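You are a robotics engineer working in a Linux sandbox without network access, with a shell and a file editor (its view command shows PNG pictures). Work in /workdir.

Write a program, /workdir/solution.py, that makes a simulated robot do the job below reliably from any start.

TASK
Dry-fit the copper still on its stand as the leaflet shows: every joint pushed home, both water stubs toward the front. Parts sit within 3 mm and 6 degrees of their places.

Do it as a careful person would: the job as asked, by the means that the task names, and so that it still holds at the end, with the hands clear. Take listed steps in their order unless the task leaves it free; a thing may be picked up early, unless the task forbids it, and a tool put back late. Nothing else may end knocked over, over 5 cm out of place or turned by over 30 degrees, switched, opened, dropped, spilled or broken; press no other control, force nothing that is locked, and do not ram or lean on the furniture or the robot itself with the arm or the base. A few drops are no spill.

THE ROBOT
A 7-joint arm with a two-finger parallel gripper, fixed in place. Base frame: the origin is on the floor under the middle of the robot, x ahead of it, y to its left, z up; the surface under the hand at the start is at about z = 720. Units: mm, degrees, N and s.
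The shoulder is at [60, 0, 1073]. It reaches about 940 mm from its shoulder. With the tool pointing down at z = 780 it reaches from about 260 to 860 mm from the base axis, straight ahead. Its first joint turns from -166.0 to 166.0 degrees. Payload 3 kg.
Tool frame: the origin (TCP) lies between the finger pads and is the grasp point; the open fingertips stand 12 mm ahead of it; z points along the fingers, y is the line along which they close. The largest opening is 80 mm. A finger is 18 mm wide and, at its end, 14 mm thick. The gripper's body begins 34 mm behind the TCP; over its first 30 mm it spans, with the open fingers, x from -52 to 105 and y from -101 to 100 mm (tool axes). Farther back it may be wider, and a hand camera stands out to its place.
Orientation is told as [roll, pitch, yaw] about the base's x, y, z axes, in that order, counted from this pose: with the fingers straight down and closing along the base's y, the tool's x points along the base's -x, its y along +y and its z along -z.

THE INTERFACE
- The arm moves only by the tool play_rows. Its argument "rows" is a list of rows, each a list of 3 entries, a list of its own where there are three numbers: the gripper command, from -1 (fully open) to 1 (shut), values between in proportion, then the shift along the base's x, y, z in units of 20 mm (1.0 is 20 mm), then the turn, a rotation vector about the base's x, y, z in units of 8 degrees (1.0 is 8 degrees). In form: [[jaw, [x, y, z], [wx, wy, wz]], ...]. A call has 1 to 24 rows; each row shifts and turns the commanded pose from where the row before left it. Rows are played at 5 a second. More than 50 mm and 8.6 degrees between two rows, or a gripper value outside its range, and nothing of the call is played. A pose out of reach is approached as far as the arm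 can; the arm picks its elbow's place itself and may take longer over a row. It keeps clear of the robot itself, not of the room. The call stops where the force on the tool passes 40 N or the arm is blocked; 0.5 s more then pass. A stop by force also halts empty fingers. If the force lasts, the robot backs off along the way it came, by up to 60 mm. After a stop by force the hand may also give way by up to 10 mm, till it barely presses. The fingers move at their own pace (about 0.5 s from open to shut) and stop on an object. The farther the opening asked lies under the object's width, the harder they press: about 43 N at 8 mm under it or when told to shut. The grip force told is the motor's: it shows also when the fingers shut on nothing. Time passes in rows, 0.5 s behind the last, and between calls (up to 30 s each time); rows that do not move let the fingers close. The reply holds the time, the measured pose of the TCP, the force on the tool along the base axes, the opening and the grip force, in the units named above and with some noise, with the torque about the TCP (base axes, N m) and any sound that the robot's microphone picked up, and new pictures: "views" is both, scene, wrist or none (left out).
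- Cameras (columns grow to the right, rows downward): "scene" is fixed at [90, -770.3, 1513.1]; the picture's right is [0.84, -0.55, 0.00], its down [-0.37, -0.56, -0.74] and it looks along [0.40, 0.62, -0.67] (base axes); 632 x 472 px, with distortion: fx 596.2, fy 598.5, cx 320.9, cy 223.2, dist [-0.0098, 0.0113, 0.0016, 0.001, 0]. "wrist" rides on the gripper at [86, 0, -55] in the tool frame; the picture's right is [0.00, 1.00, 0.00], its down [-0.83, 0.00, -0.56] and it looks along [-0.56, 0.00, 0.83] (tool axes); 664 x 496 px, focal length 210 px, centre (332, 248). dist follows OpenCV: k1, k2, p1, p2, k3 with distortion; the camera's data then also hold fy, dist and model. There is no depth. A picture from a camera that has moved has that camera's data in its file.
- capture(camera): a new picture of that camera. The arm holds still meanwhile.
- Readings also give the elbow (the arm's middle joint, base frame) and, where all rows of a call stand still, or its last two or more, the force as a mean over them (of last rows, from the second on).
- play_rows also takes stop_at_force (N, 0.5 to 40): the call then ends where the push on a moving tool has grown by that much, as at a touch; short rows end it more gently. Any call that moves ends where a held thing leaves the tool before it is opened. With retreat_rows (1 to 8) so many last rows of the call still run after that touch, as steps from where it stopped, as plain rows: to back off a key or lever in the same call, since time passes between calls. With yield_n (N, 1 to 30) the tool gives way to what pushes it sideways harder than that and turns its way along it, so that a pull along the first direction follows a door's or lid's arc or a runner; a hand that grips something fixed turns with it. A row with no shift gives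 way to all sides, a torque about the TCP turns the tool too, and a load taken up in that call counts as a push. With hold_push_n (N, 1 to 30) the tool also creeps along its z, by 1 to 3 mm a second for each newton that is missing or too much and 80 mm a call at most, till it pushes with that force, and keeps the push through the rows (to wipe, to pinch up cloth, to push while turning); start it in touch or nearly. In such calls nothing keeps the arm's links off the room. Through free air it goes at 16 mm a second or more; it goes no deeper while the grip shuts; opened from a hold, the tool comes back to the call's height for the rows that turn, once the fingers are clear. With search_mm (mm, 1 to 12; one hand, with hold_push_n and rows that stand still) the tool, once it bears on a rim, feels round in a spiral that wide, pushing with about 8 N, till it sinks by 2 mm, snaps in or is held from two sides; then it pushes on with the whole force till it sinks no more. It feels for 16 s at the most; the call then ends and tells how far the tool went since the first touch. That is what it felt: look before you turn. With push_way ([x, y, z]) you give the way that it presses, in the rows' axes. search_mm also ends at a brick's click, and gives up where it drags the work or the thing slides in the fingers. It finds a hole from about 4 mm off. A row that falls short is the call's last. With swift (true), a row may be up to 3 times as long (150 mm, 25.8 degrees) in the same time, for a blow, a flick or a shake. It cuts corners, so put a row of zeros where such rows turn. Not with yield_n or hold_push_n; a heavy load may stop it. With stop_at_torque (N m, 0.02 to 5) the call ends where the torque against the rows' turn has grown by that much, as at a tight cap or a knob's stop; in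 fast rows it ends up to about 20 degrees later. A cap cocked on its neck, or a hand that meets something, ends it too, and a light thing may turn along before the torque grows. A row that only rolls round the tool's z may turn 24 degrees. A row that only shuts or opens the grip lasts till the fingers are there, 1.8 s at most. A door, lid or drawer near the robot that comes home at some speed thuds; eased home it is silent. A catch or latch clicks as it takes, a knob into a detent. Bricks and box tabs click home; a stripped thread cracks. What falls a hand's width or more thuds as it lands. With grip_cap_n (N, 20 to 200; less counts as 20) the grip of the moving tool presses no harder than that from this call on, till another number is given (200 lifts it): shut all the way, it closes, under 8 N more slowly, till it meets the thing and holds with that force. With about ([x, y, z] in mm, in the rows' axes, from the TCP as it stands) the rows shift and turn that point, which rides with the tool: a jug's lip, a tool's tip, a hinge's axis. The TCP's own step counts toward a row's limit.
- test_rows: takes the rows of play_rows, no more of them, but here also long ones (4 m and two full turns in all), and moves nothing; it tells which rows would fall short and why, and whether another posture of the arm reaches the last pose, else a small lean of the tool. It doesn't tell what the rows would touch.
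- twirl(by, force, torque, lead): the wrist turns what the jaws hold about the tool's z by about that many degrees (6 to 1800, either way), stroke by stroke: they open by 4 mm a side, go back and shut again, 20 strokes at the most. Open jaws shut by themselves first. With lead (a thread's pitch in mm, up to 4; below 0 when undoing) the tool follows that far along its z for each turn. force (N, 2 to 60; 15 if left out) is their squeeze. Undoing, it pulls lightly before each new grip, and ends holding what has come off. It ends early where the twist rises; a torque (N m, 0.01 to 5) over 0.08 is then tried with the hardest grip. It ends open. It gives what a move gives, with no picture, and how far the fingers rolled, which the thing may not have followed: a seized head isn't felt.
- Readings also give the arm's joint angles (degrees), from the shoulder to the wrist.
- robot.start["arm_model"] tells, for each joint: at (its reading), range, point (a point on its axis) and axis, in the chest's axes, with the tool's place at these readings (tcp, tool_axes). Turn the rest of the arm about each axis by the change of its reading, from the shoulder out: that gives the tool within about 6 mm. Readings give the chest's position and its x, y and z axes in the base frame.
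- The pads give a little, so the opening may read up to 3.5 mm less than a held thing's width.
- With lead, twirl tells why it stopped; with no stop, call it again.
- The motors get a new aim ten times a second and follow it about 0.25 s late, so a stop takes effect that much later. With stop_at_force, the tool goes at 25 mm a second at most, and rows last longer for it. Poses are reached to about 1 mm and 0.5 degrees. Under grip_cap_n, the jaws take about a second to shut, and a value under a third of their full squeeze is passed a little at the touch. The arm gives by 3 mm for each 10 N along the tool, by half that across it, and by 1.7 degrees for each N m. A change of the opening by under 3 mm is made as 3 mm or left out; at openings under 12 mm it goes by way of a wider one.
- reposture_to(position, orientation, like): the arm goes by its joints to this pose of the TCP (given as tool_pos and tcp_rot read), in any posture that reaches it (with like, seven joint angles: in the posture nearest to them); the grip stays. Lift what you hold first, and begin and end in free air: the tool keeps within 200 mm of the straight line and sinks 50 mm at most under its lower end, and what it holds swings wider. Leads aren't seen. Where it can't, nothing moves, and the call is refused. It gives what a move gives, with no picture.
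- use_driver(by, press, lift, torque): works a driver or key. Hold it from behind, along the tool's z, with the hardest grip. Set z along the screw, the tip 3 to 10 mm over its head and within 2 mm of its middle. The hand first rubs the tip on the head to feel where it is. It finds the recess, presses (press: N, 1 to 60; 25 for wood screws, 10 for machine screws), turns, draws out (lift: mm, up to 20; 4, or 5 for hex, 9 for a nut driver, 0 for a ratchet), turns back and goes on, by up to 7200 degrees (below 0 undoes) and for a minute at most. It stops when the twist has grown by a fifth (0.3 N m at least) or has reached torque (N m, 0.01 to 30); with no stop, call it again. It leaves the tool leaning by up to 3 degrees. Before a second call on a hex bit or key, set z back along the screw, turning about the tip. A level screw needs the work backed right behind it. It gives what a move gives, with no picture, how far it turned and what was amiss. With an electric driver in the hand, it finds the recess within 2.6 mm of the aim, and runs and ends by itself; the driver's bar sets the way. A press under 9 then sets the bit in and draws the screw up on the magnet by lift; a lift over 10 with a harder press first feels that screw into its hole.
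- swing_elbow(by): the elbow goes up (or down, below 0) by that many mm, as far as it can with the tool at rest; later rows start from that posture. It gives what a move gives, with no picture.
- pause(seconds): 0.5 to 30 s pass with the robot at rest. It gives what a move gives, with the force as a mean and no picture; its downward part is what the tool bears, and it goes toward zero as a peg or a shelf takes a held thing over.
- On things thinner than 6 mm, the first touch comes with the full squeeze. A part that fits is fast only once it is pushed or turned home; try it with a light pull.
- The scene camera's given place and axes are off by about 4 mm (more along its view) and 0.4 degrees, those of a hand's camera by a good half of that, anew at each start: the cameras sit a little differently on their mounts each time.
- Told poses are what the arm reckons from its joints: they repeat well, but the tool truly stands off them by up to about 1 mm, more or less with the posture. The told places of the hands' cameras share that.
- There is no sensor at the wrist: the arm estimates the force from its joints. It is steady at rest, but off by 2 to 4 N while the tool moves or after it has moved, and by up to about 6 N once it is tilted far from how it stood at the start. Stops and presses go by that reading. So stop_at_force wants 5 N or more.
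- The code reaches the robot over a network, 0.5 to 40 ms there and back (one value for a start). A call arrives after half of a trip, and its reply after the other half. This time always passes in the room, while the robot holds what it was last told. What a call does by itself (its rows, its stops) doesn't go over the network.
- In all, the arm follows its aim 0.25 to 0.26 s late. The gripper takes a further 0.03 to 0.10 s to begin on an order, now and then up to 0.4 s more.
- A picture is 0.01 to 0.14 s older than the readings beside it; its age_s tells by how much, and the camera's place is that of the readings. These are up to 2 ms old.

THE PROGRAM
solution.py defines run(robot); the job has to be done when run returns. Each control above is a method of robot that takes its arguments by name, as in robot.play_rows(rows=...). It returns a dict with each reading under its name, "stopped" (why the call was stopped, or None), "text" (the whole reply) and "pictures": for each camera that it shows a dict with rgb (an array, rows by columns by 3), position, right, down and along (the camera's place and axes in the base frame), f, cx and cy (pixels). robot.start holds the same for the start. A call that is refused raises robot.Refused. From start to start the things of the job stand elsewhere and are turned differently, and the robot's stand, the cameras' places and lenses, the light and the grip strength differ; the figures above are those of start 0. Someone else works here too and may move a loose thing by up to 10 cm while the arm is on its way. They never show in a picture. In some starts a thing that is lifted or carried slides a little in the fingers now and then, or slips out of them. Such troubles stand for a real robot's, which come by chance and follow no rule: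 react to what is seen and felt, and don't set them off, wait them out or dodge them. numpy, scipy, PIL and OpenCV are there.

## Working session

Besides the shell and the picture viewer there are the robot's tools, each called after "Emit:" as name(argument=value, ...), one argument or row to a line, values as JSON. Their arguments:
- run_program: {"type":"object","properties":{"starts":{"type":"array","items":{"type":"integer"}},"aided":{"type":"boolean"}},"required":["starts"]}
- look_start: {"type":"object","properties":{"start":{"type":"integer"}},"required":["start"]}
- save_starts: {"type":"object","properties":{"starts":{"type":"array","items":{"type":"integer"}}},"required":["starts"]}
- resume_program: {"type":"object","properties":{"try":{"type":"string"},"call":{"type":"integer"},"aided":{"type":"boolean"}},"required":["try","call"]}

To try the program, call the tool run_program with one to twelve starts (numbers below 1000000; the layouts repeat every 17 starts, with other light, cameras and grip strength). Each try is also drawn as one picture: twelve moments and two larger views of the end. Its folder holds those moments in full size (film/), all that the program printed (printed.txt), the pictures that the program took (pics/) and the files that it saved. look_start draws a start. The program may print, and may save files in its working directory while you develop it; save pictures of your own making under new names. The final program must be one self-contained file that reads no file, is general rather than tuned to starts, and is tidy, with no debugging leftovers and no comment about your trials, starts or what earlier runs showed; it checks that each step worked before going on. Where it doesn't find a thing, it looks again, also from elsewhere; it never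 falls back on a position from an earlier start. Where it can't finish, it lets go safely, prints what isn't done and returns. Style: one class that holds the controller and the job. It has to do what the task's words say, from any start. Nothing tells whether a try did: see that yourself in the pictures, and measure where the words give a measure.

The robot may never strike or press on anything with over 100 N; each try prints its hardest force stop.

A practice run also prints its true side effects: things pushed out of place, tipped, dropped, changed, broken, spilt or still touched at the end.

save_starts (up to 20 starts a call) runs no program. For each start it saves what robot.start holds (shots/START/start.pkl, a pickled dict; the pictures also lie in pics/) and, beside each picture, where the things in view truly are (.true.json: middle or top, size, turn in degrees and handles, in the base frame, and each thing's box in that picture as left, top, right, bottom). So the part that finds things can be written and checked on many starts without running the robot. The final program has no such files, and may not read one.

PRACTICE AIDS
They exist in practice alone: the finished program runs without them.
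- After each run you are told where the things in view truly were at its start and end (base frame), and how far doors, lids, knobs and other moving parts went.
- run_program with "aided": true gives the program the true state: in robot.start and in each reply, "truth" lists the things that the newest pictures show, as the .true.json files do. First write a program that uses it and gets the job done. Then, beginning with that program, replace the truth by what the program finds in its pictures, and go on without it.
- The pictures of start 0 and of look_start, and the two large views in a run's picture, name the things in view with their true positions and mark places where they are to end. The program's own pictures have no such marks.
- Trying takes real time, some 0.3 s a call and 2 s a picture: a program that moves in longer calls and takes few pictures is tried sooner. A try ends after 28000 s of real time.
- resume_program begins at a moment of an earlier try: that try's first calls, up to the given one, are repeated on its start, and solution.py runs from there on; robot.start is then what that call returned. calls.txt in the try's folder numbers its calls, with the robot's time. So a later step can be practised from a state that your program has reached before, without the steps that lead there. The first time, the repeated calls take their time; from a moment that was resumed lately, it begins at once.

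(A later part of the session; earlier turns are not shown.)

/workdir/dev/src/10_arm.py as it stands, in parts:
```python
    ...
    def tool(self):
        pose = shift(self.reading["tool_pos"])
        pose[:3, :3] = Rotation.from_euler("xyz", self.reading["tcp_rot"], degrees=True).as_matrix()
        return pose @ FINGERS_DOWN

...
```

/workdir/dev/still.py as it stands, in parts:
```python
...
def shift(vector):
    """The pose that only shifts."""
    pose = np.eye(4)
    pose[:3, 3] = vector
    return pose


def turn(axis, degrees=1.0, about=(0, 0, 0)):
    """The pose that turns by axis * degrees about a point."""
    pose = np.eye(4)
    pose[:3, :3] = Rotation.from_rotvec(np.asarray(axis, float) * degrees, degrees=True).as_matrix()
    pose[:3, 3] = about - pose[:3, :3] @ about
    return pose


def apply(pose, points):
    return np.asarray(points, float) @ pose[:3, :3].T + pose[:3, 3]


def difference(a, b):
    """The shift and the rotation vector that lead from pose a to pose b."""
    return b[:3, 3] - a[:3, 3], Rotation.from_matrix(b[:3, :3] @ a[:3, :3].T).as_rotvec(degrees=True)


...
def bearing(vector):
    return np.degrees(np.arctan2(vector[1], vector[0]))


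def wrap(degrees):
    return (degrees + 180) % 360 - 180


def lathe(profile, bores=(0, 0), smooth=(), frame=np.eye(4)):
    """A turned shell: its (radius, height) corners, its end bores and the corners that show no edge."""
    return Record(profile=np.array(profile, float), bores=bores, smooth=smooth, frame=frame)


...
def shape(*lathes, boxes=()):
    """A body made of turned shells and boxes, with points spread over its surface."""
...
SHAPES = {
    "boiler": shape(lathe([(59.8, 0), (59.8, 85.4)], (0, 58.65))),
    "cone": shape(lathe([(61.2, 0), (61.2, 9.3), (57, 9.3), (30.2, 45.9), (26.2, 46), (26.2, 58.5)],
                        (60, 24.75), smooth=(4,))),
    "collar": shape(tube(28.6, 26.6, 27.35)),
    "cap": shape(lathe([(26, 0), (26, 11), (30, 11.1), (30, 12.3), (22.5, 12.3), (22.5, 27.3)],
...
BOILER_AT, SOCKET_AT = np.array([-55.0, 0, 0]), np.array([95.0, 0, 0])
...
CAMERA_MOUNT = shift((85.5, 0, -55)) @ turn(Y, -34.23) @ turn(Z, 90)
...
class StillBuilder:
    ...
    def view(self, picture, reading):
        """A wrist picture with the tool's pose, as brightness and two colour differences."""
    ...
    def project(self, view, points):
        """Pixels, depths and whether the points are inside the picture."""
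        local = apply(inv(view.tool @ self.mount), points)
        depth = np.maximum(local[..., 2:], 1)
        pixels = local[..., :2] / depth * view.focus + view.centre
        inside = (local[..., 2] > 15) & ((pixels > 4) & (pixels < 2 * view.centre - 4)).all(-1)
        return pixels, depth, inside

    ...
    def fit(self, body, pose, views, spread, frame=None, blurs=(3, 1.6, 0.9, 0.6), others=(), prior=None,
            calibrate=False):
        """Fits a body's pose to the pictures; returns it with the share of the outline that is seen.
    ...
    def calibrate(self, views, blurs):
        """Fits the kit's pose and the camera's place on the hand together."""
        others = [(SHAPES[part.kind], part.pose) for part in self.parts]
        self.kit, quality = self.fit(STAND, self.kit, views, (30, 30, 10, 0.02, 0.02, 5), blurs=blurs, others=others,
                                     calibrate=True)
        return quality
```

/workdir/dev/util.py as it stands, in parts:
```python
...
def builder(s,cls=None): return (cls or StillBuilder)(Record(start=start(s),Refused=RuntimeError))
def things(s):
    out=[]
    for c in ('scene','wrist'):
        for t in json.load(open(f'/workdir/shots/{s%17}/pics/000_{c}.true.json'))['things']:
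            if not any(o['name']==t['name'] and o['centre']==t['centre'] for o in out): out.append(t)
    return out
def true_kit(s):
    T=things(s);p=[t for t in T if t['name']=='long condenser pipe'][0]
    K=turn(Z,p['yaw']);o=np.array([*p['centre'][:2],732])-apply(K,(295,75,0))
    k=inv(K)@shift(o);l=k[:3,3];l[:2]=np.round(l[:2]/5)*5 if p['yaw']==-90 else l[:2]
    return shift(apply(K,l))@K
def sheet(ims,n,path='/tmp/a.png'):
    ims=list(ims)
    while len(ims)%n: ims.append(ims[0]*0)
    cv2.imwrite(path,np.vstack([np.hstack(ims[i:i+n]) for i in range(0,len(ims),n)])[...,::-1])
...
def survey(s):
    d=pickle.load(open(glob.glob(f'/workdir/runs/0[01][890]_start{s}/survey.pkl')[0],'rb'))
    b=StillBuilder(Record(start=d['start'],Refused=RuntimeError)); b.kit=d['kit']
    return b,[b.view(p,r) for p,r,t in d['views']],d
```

View /tmp/a.png

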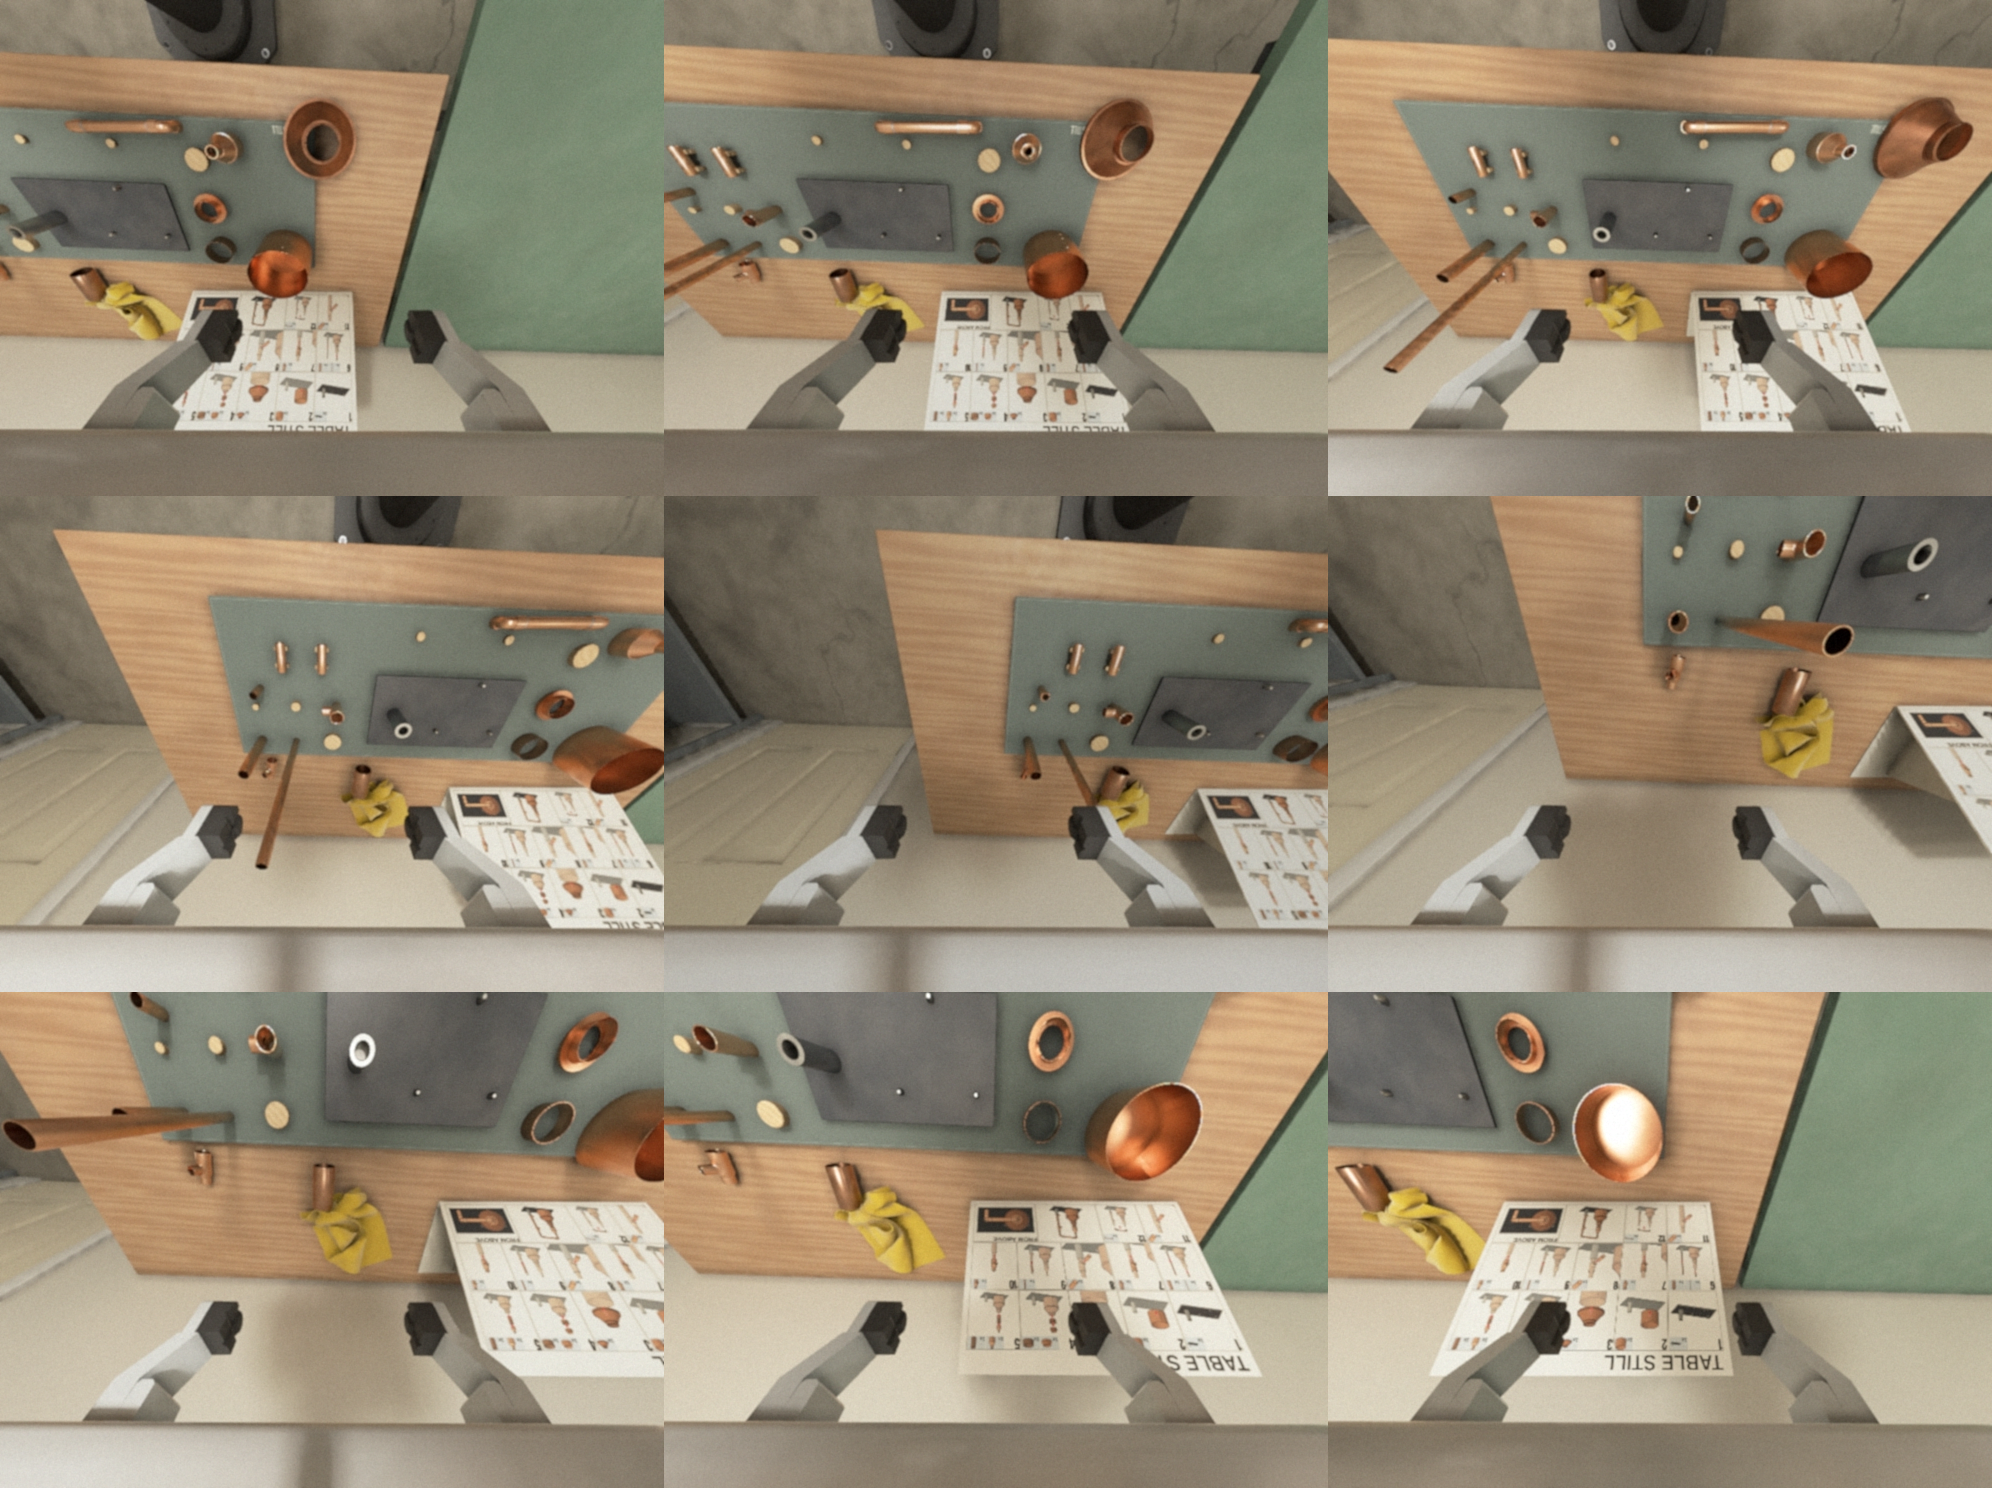

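```bash
cd /workdir; cat > /tmp/x.py <<'E'
import sys; sys.path.insert(0,'/workdir/dev')
from util import *
ims=[]
for s in range(17):
    b,V,d=survey(s);t=time.time()
    k0=b.kit
    q=b.calibrate(V,(8,5,3,1.6,.9,.6))
    print(s,round(q,2),np.concatenate(difference(true_kit(s),b.kit)),np.concatenate(difference(np.eye(4),inv(CAMERA_MOUNT)@b.mount)),round(time.time()-t,1))
    if s in(0,2,3,8,9,15):
        v=min(V,key=lambda v:norm(apply(inv(b.kit),v.tool[:3,3])[:2]-(330,-100)))
        rgb=cv2.GaussianBlur(v.rgb,(0,0),.8)+6
        uv=b.project(v,apply(b.kit,(330,30,0)))[0].astype(int)
        c=lambda a:cv2.resize(a[max(uv[1]-100,0):,max(uv[0]-100,0):][:190,:220],(440,380),interpolation=cv2.INTER_CUBIC)
        rho=np.log(rgb[...,0]/rgb[...,1]);yb=np.log(rgb[...,1]/rgb[...,2])
        g=lambda a:np.dstack([np.clip(a,0,255)]*3)
        ims+=[c(np.clip(v.rgb,0,255)),c(g(rho*400+50)),c(g((rho-.7*yb)*600+80))]
sheet([np.clip(i,0,255).astype(np.uint8) for i in ims],3)
E
python3 /tmp/x.py
```

```text
0 0.69 [ 3.04 -0.04  1.67 -0.01 -0.   -0.05] [ 0.33  0.41  0.17  0.04 -0.22 -0.03] 0.2
1 0.61 [-1.82 -1.1  -1.62 -0.01 -0.    0.01] [-0.08 -2.33 -1.43 -0.27  0.09  0.31] 0.2
2 0.73 [-2.43  0.9  -0.67 -0.01 -0.01  0.05] [ 0.44 -1.43 -0.55 -0.16  0.21 -0.03] 0.2
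3 0.72 [ 0.49 -1.34  0.88  0.01  0.   -0.03] [-0.73  0.24 -0.6  -0.02  0.08 -0.01] 0.2
4 0.73 [-1.34 -1.57 -0.47 -0.    0.   -0.03] [ 0.08 -2.58  0.29  0.12  0.07 -0.12] 0.1
5 0.74 [-0.59  0.26 -0.99 -0.01 -0.    0.04] [ 0.04 -1.03  4.56  0.06  0.08 -0.22] 0.2
6 0.58 [ 0.14 -4.01  1.33 -0.01 -0.   -0.05] [ 0.01 -0.8   0.06 -0.24 -0.04 -0.31] 0.2
7 0.76 [-0.92  0.57 -1.1  -0.01 -0.01  0.03] [-0.44 -1.62 -2.26 -0.1  -0.04  0.06] 0.2
8 0.79 [ 0.   -1.48  1.59  0.    0.   -0.04] [ 0.28 -0.19 -0.54 -0.41 -0.12  0.08] 0.2
9 0.69 [-0.86 -0.18 -1.94 -0.01 -0.01 -0.01] [ 1.69 -1.12  5.81 -0.14 -0.22 -0.19] 0.2
10 0.75 [ 0.26  0.06 -0.64 -0.01 -0.01  0.02] [-0.92 -0.46  1.15  0.16 -0.05  0.26] 0.2
11 0.73 [ 0.66  0.79 -1.97 -0.   -0.01 -0.03] [-0.38 -0.5   0.32 -0.1   0.   -0.21] 0.2
12 0.62 [ 3.5   2.15 -1.12 -0.01  0.    0.05] [-0.02  1.06 -0.23 -0.33  0.13  0.01] 0.2
13 0.82 [ 0.87  0.2  -0.61 -0.   -0.   -0.03] [ 0.32 -0.44 -1.73  0.03  0.01  0.04] 0.1
14 0.78 [ 1.77 -1.65 -1.31 -0.   -0.    0.09] [-0.42  1.38 -0.52 -0.13 -0.08 -0.21] 0.2
15 0.64 [-2.59  0.54 -1.22 -0.    0.   -0.04] [ 0.87 -0.05  2.11 -0.08  0.1   0.04] 0.2
16 0.72 [-0.64  4.25 -1.56 -0.01 -0.01  0.01] [ 0.78  0.91 -0.54 -0.04 -0.28 -0.06] 0.2
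```

View /tmp/a.png

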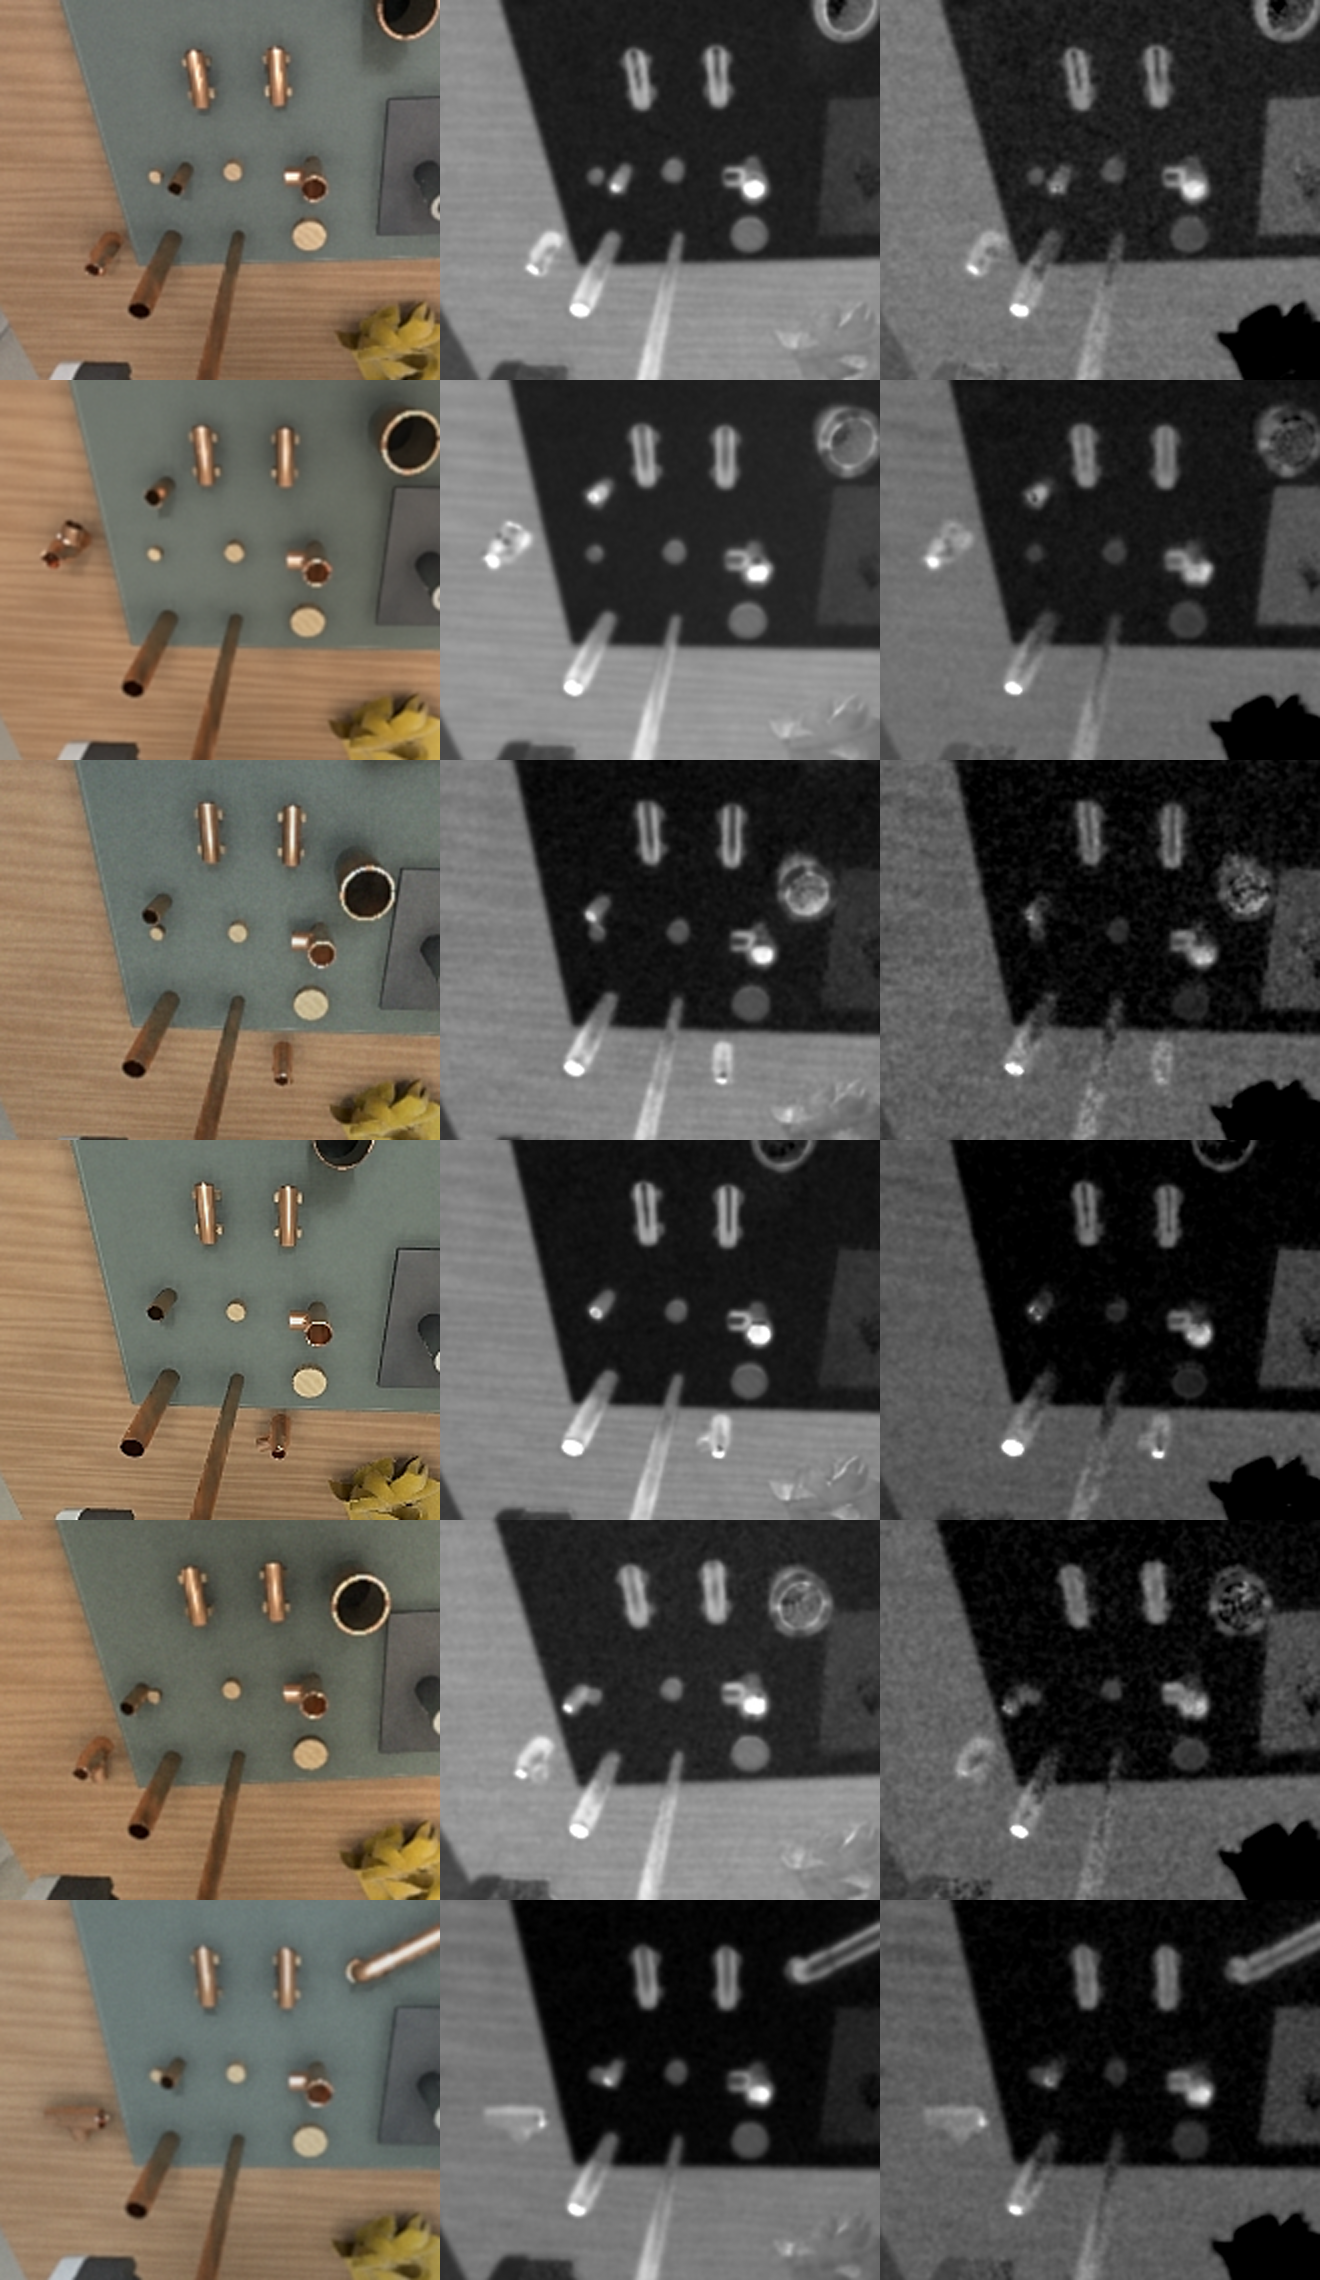

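```bash
cd /workdir; cat > /tmp/x.py <<'E'
import sys; sys.path.insert(0,'/workdir/dev')
from util import *
P=pickle.load(open('runs/005_start0/pics.pkl','rb'))
print(type(P),len(P)); print([ (p['name'],np.round(p['tool_pos']).tolist()) for p in P]); print(P[0].keys())
for t in things(0):
    if t['name'] in('still kit board','still stand','still leaflet') or 'cloth' in t['name']: print(t)
E
python3 /tmp/x.py
```

```text
<class 'list'> 36
[('over', [450.0, 0.0, 1000.0]), ('over', [450.0, -150.0, 1000.0]), ('over', [449.0, 100.0, 1000.0]), ('over', [450.0, -50.0, 901.0]), ('over', [450.0, -49.0, 898.0]), ('socket', [500.0, -190.0, 829.0]), ('socket', [560.0, -190.0, 840.0]), ('socket', [486.0, -190.0, 799.0]), ('pins', [500.0, -34.0, 770.0]), ('pins', [560.0, 19.0, 780.0]), ('collar', [545.0, 120.0, 790.0]), ('collar', [564.0, 121.0, 765.0]), ('collar', [611.0, 120.0, 800.0]), ('cap', [470.0, 120.0, 765.0]), ('cap', [521.0, 100.0, 790.0]), ('reducer', [381.0, 121.0, 805.0]), ('reducer', [379.0, 120.0, 786.0]), ('reducer', [439.0, 121.0, 830.0]), ('cone', [339.0, 267.0, 810.0]), ('cone', [399.0, 268.0, 860.0]), ('boiler', [500.0, 306.0, 840.0]), ('boiler', [600.0, 306.0, 880.0]), ('boiler', [579.0, 220.0, 845.0]), ('swan', [361.0, -18.0, 779.0]), ('swan', [359.0, -70.0, 790.0]), ('swan', [409.0, -29.0, 790.0]), ('tube', [345.0, -239.0, 815.0]), ('tube', [400.0, -239.0, 850.0]), ('stub', [400.0, -334.0, 770.0]), ('stub', [400.0, -336.0, 770.0]), ('tee', [490.0, -312.0, 785.0]), ('tee', [490.0, -312.0, 785.0]), ('tee', [520.0, -290.0, 815.0]), ('stub3', [492.0, -435.0, 785.0]), ('pipe', [575.0, -390.0, 1015.0]), ('pipe', [630.0, -391.0, 1040.0])]
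dict_keys(['position', 'right', 'down', 'along', 'f', 'cx', 'cy', 'age_s', 'rgb', 'tool_pos', 'R', 'name'])
{'name': 'still stand', 'centre': [500.0, -95.0, 772.0], 'size': [280.0, 150.0, 80.0], 'yaw': -90.0, 'tilt': 0, 'foot_top_z': [732.0, 812.0], 'box': [236, 187, 385, 310]}
{'name': 'still kit board', 'centre': [465.0, -95.0, 751.0], 'size': [840.0, 300.0, 62.0], 'yaw': -90.0, 'tilt': 0, 'foot_top_z': [720.0, 782.0], 'box': [150, 133, 519, 473]}
```

```bash
cd /workdir; cat > /tmp/x.py <<'E'
import sys; sys.path.insert(0,'/workdir/dev')
from util import *
P=pickle.load(open('runs/005_start0/pics.pkl','rb'))
b=builder(0);b.kit=true_kit(0)
V=[b.view(p,dict(tool_pos=p['tool_pos'],width=80)) for p in P]
print(b.calibrate(V[:10],(5,3,1.6,.9,.6)),np.concatenate(difference(true_kit(0),b.kit)),np.concatenate(difference(np.eye(4),inv(CAMERA_MOUNT)@b.mount)))
pickle.dump((b.kit,b.mount),open('dev/cal0.pkl','wb'))
sheet([np.clip(V[i].rgb[:330,130:530],0,255).astype(np.uint8) for i in (8,9,23,24,28,29,30,32,33)],3)
a=cv2.imread('/tmp/a.png');cv2.imwrite('/tmp/a.png',cv2.resize(a,None,fx=1.5,fy=1.5,interpolation=cv2.INTER_CUBIC))
E
python3 /tmp/x.py
```

```text
0.6539117567446061 [-0.05 -0.28  2.5  -0.02  0.02  0.11] [-0.03 -1.08 -1.82  0.11 -0.17 -0.09]
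```

View /tmp/a.png

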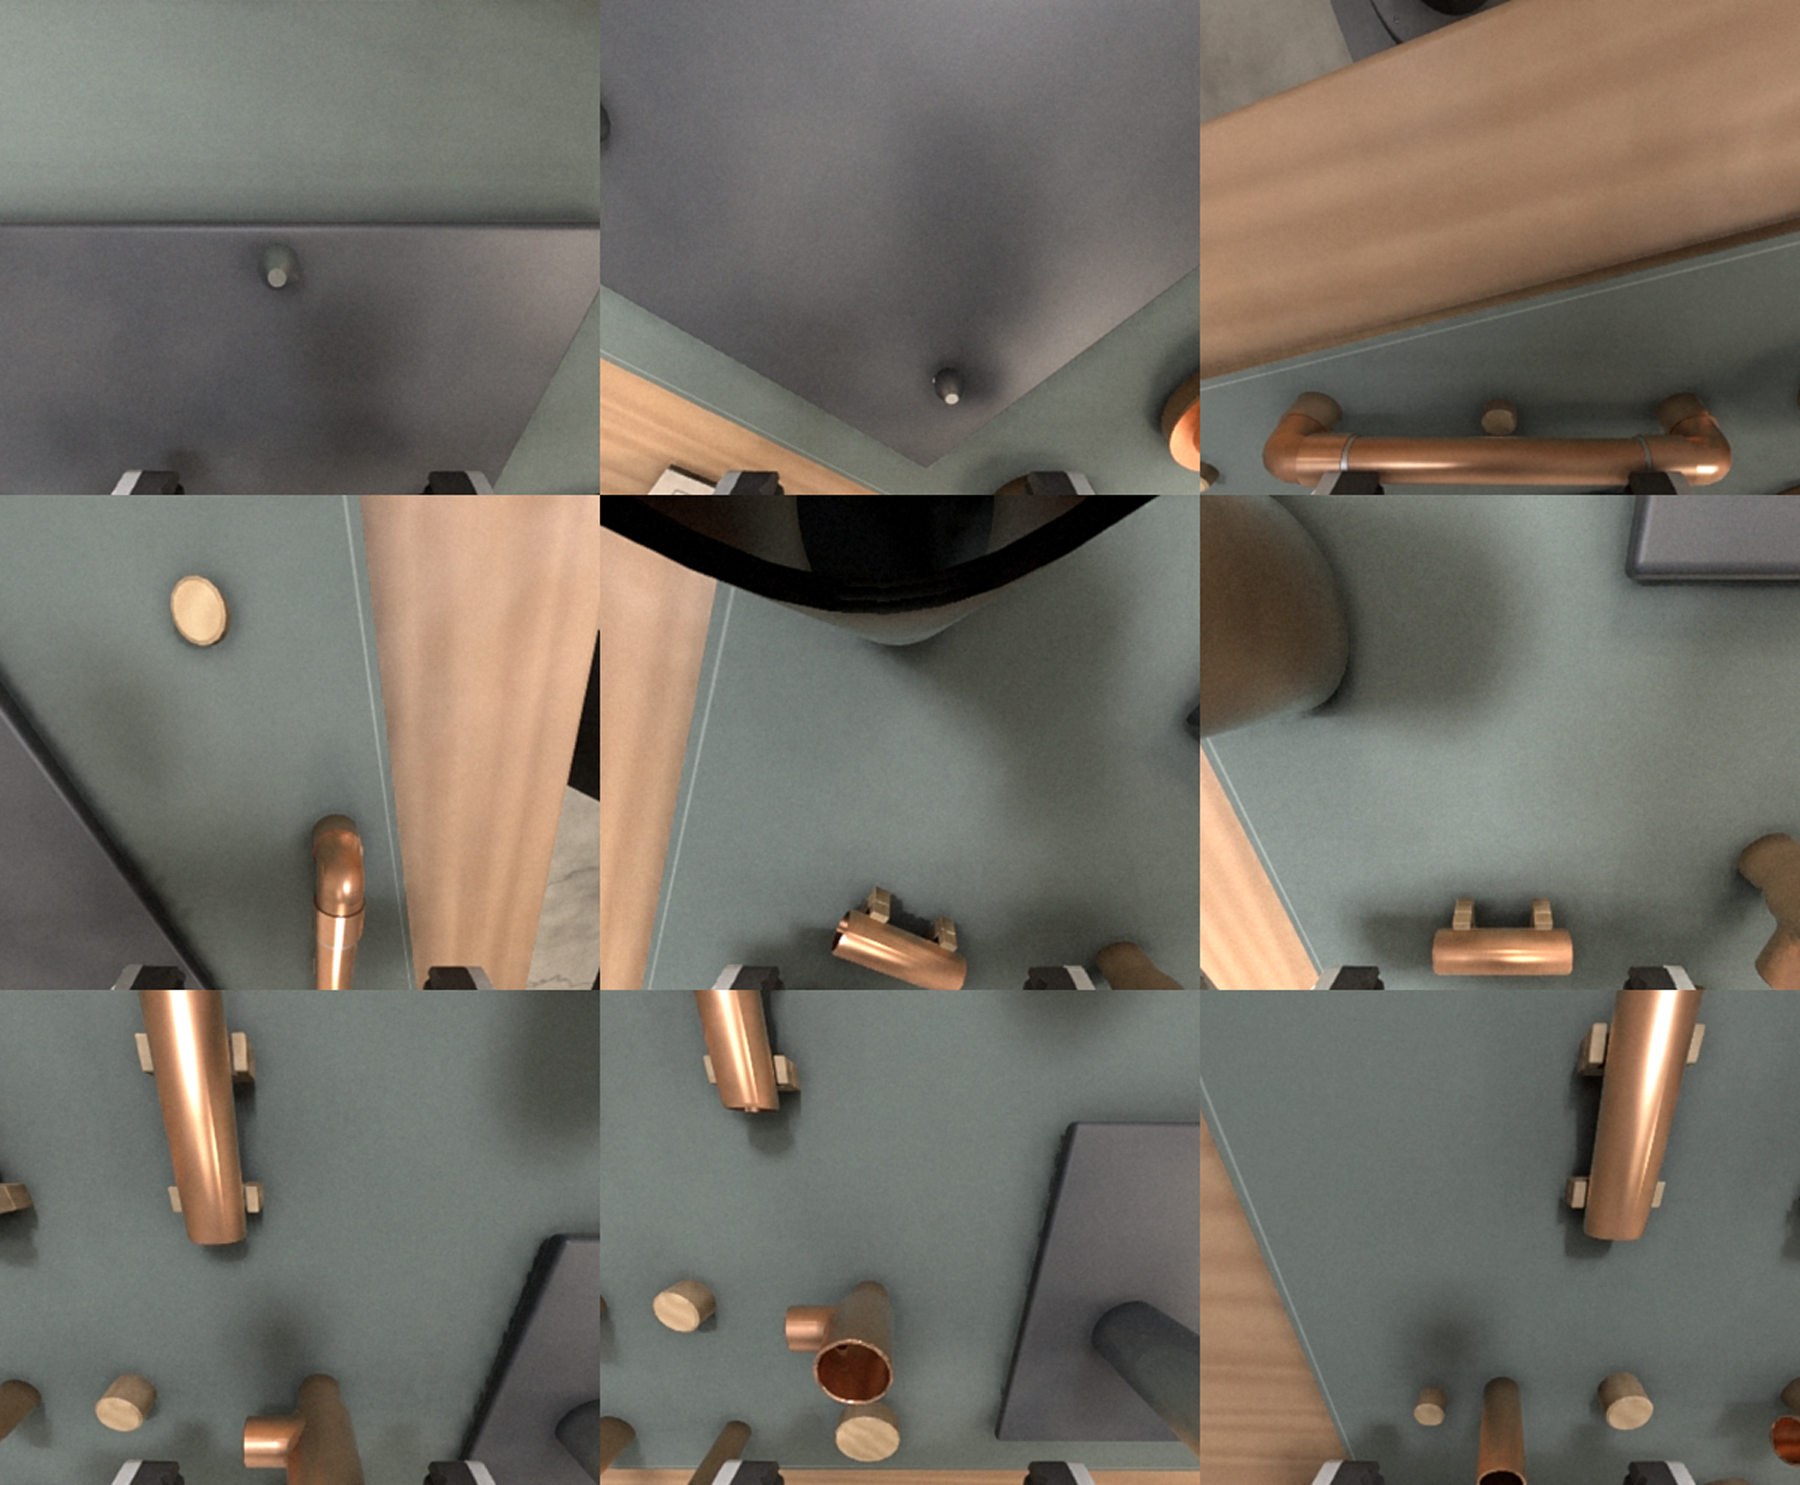

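```bash
cd /workdir; cat > /tmp/x.py <<'E'
import sys; sys.path.insert(0,'/workdir/dev')
from util import *
P=pickle.load(open('runs/005_start0/pics.pkl','rb'))
b=builder(0);b.kit,b.mount=pickle.load(open('dev/cal0.pkl','rb'))
V=[b.view(p,dict(tool_pos=p['tool_pos'],width=80)) for p in P]
ims=[]
for i in (26,27,28,29,30,31,32,33):
  for x in (240,310):
    v=V[i];uv,dep,ins=b.project(v,apply(b.kit,(x,-100,13)))
    if ins and dep<230:
        r=int(36*210/dep[0]);im=cv2.getRectSubPix(np.clip(v.rgb,0,255).astype(np.uint8),(2*r,2*r),tuple(map(float,uv)))
        im=cv2.resize(im,(400,400),interpolation=cv2.INTER_CUBIC);cv2.putText(im,f'{i} {x} eye {np.round(apply(inv(b.kit),(v.tool@b.mount)[:3,3]))}',(4,14),0,.5,(255,255,0),1);ims.append(im)
sheet(ims,4)
E
python3 /tmp/x.py
```

```text
(no output)
```

View /tmp/a.png

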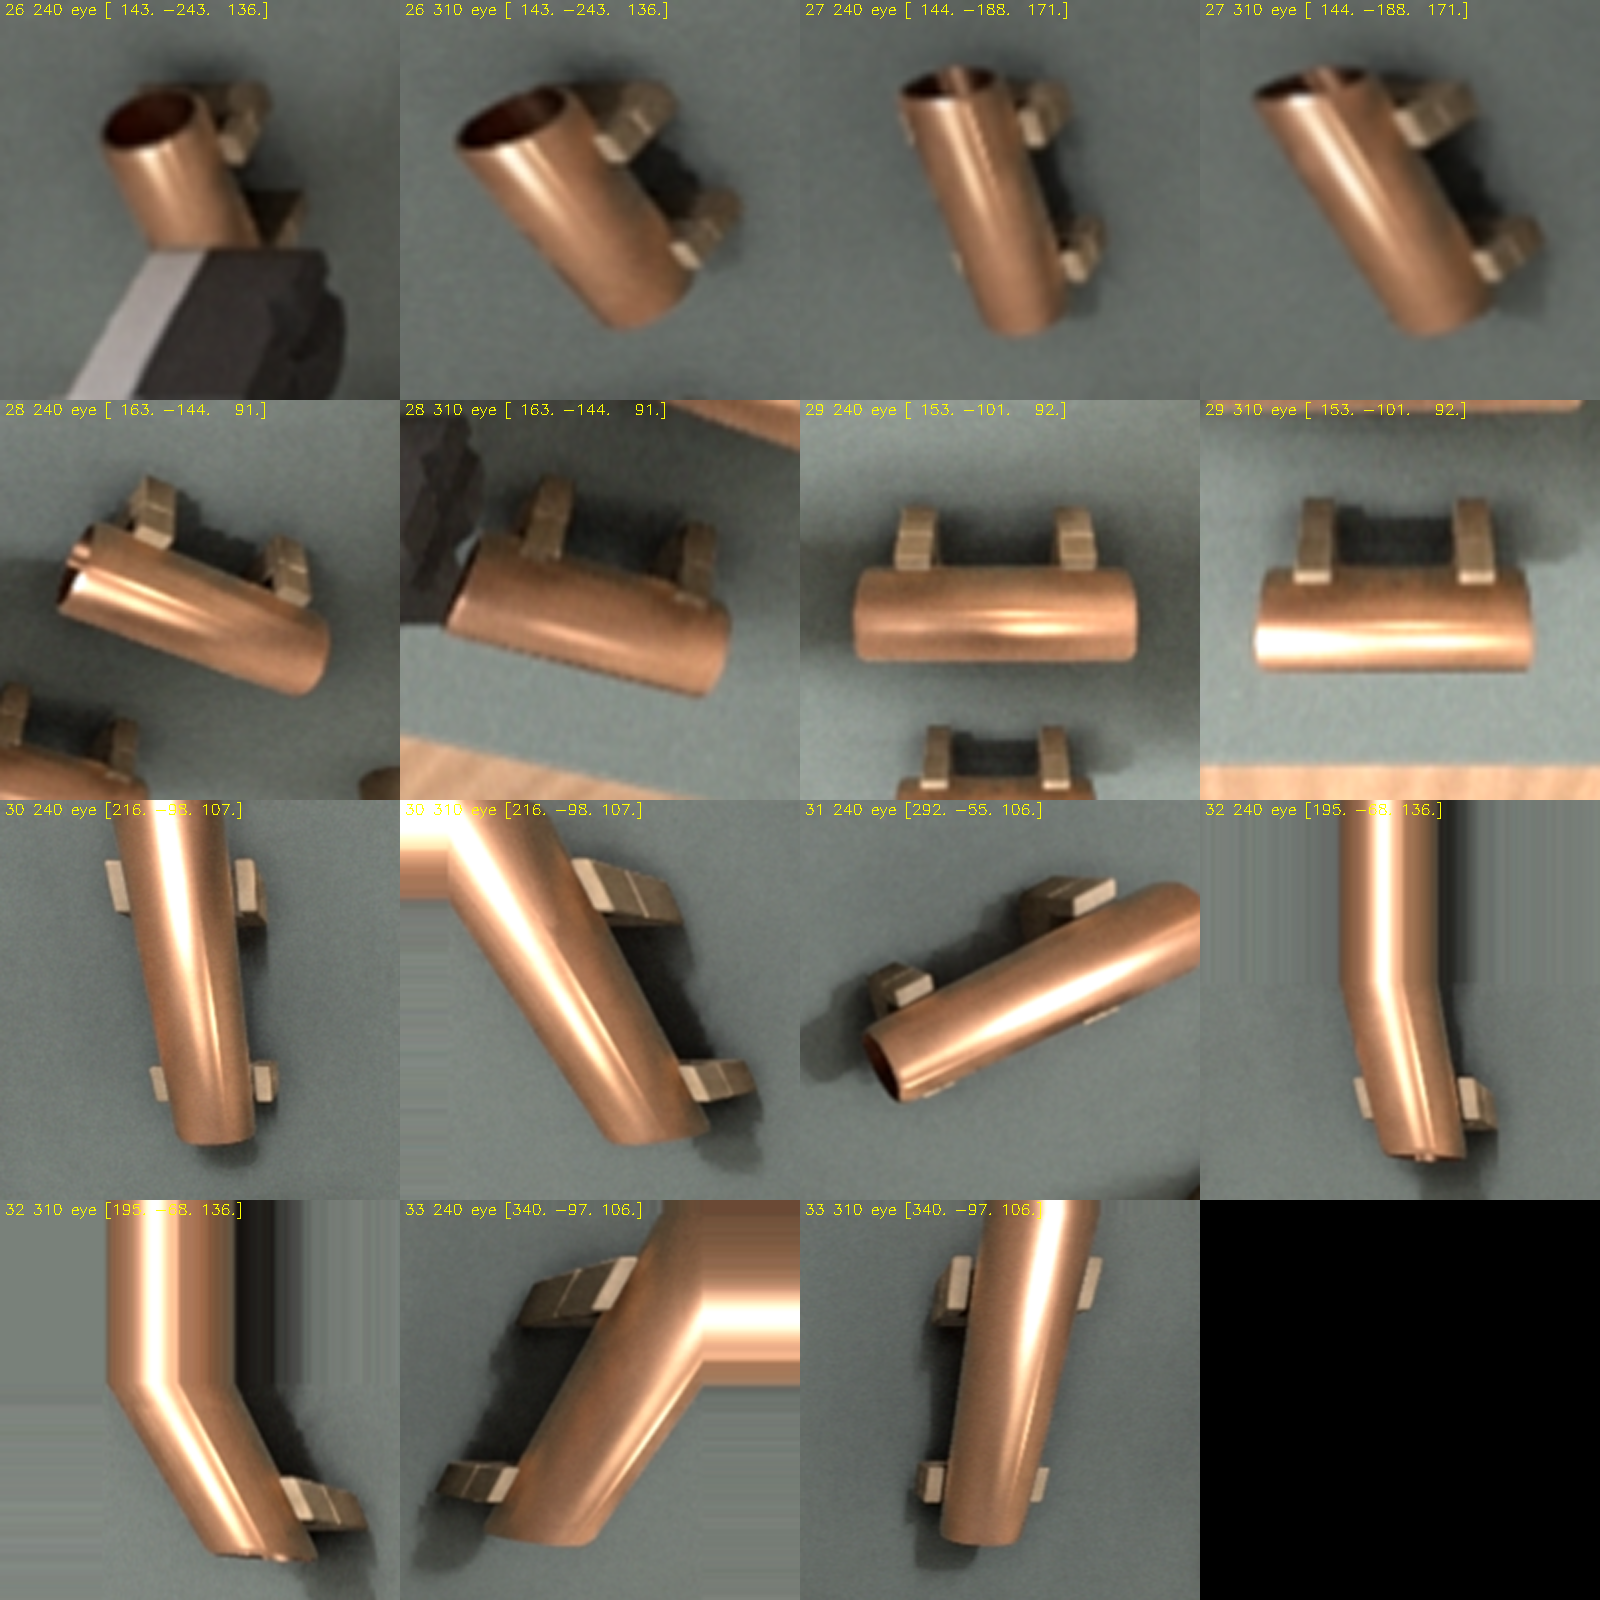

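```bash
cd /workdir; cat > /tmp/x.py <<'E'
import sys; sys.path.insert(0,'/workdir/dev')
from util import *
P=pickle.load(open('runs/005_start0/pics.pkl','rb'))
b=builder(0);b.kit=true_kit(0)
V=[b.view(p,dict(tool_pos=p['tool_pos'],width=80)) for p in P]
SOCK=shape(lathe([(14,10),(14,80.4)],(0,9.05),frame=shift(SOCKET_AT)))
K,q=b.fit(SOCK,b.kit,V[3:8],(3,3,3,.01,.01,.01),calibrate=True)
print(q,np.concatenate(difference(true_kit(0),K)),np.concatenate(difference(np.eye(4),inv(CAMERA_MOUNT)@b.mount)))
b.kit=K;pickle.dump((b.kit,b.mount),open('dev/cal0.pkl','wb'))
near=lambda p,d:[v for v in V if b.project(v,p)[2] and norm((v.tool@b.mount)[:3,3]-p)<d]
for (x,y,r,h,d) in [(215,70,18,8,260),(290,-10,10,12,200),(370,-5,6,12,200),(75,-135,7,8,200),(-75,-135,7,8,200),(-55,-66.5,2,22,150),(-112.6,33.2,2,22,150),(2.6,33.2,2,22,200)]:
    best=[]
    for rr in np.arange(r-1.5,r+2,.5):
      for hh in (h-3,h,h+3):
        body=shape(lathe([(rr,-2),(rr,0)],smooth=(0,)));T=K@shift((x,y,hh))
        T,q=b.fit(body,T,near(T[:3,3],d),(3,3,5,.01,.01,.01));best.append((round(q,2),rr,apply(inv(K),T[:3,3]).round(1).tolist()))
    print(len(near(T[:3,3],d)),sorted(best)[::-1][:2])
st=[(SHAPES['stub'],K@shift((x,-123,15.7))@turn(X,-90)) for x in(240,310)]
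for i,(s,T) in enumerate(st):
    T,q=b.fit(s,T,V[26:34],(3,3,3,3,.01,3));st[i]=(s,T);print(q,apply(inv(K)@T,[(0,0,0),(0,0,46)]))
for x in(240,310):
  for sx in(-1,1):
    for y in(-113,-87):
      best=[]
      for h in(11,13,15):
        body=shape(boxes=[((-1.5,-3,-1),(1.5,3,0))]);body.points=np.zeros((1,3))
        T,q=b.fit(body,K@shift((x+sx*10,y,h)),V[28:34],(2,2,4,.01,.01,.01),others=st,blurs=(1.6,.9,.6));best.append((round(q,2),apply(inv(K),T[:3,3]).round(1).tolist()))
      print(max(best))
E
python3 /tmp/x.py
```

```text
0.6610554433306706 [-0.15 -0.37  0.62  0.   -0.   -0.  ] [-0.18 -2.56 -0.17  0.08 -0.12  0.06]
8 [(np.float64(0.71), np.float64(18.5), [214.9, 70.3, 13.2]), (np.float64(0.71), np.float64(18.5), [214.9, 70.3, 13.2])]
5 [(np.float64(0.89), np.float64(9.0), [290.1, -10.1, 15.1]), (np.float64(0.89), np.float64(9.0), [290.1, -10.1, 15.1])]
1 [(np.float64(0.95), np.float64(6.0), [369.9, -6.1, 12.2]), (np.float64(0.95), np.float64(6.0), [369.7, -6.5, 12.7])]
4 [(np.float64(0.85), np.float64(7.0), [74.9, -140.0, 7.1]), (np.float64(0.85), np.float64(7.0), [74.9, -140.0, 7.1])]
6 [(np.float64(0.6), np.float64(7.0), [-75.2, -140.1, 7.3]), (np.float64(0.5), np.float64(7.5), [-74.9, -139.2, 6.9])]
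2 [(np.float64(0.94), np.float64(2.0), [-55.2, -65.7, 21.3]), (np.float64(0.94), np.float64(2.0), [-55.2, -65.7, 21.3])]
4 [(np.float64(0.87), np.float64(2.0), [-112.0, 32.7, 21.3]), (np.float64(0.87), np.float64(2.0), [-112.0, 32.7, 21.3])]
5 [(np.float64(0.94), np.float64(2.0), [1.5, 32.7, 21.4]), (np.float64(0.93), np.float64(2.0), [1.5, 32.7, 21.4])]
0.6466645032455931 [[ 239.85 -123.23   15.75]
 [ 239.87  -77.23   15.75]]
0.6407708199441653 [[ 310.06 -123.27   15.51]
 [ 310.13  -77.27   15.51]]
(np.float64(0.85), [229.8, -114.3, 13.8])
(np.float64(0.89), [229.9, -86.3, 13.9])
(np.float64(0.81), [249.7, -114.3, 13.8])
(np.float64(0.9), [249.9, -86.3, 13.9])
(np.float64(0.78), [299.9, -114.2, 13.7])
(np.float64(0.86), [300.0, -86.2, 13.8])
(np.float64(0.68), [320.1, -113.3, 14.0])
(np.float64(0.97), [320.3, -86.1, 14.6])
```

```bash
cd /workdir; cat >> dev/util.py <<'E'
KIND={'riveted copper boiler':'boiler','vapour cone':'cone','still collar':'collar','still cap':'cap','column tube':'column','column reducer':'reducer','copper stub':'stub','long condenser pipe':'pipe','water jacket':'jacket','jacket tee':'tee','swan neck':'swan neck'}
def all_things(s,d=None):
    d=d or survey(s)[2];out=[]
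    for t in things(s)+[t for p,r,T in d['views'] for t in T]:
        if not any(o['name']==t['name'] and norm(np.subtract(o['centre'],t['centre']))<8 for o in out): out.append(t)
    return out
E
cat > /tmp/x.py <<'E'
import sys; sys.path.insert(0,'/workdir/dev')
from util import *
for s in range(17):
    K=true_kit(s);o=[]
    for t in all_things(s):
        c=apply(inv(K),t['centre']).round().astype(int).tolist();y=round(wrap(t['yaw']-bearing(K[:3,0])))
        n=KIND.get(t['name'],t['name'])
        if n in('collar','cap','pipe','jacket','still stand','still kit board') or (n=='stub' and t['tilt']==90) or (n=='tee' and t['tilt']==180): continue
        o.append(f"{n[:7] if n in KIND.values() else n[-7:]}{c}"+(f"y{y}" if n in('tee','swan neck','still leaflet') or t['tilt']>45 else '')+(f"t{t['tilt']}" if t['tilt'] else '')+(str(t['foot_top_z']) if n=='tee' and t['tilt'] else ''))
    print(s,' '.join(o).replace(', ',','))
print(t.keys(),[t for t in all_things(3) if 'leaf' in t['name']])
E
python3 /tmp/x.py
```

```text
Traceback (most recent call last):
  File "/tmp/x.py", line 6, in <module>
    c=apply(inv(K),t['centre']).round().astype(int).tolist();y=round(wrap(t['yaw']-bearing(K[:3,0])))
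                                                                          ~^^^^^^^
KeyError: 'yaw'
```

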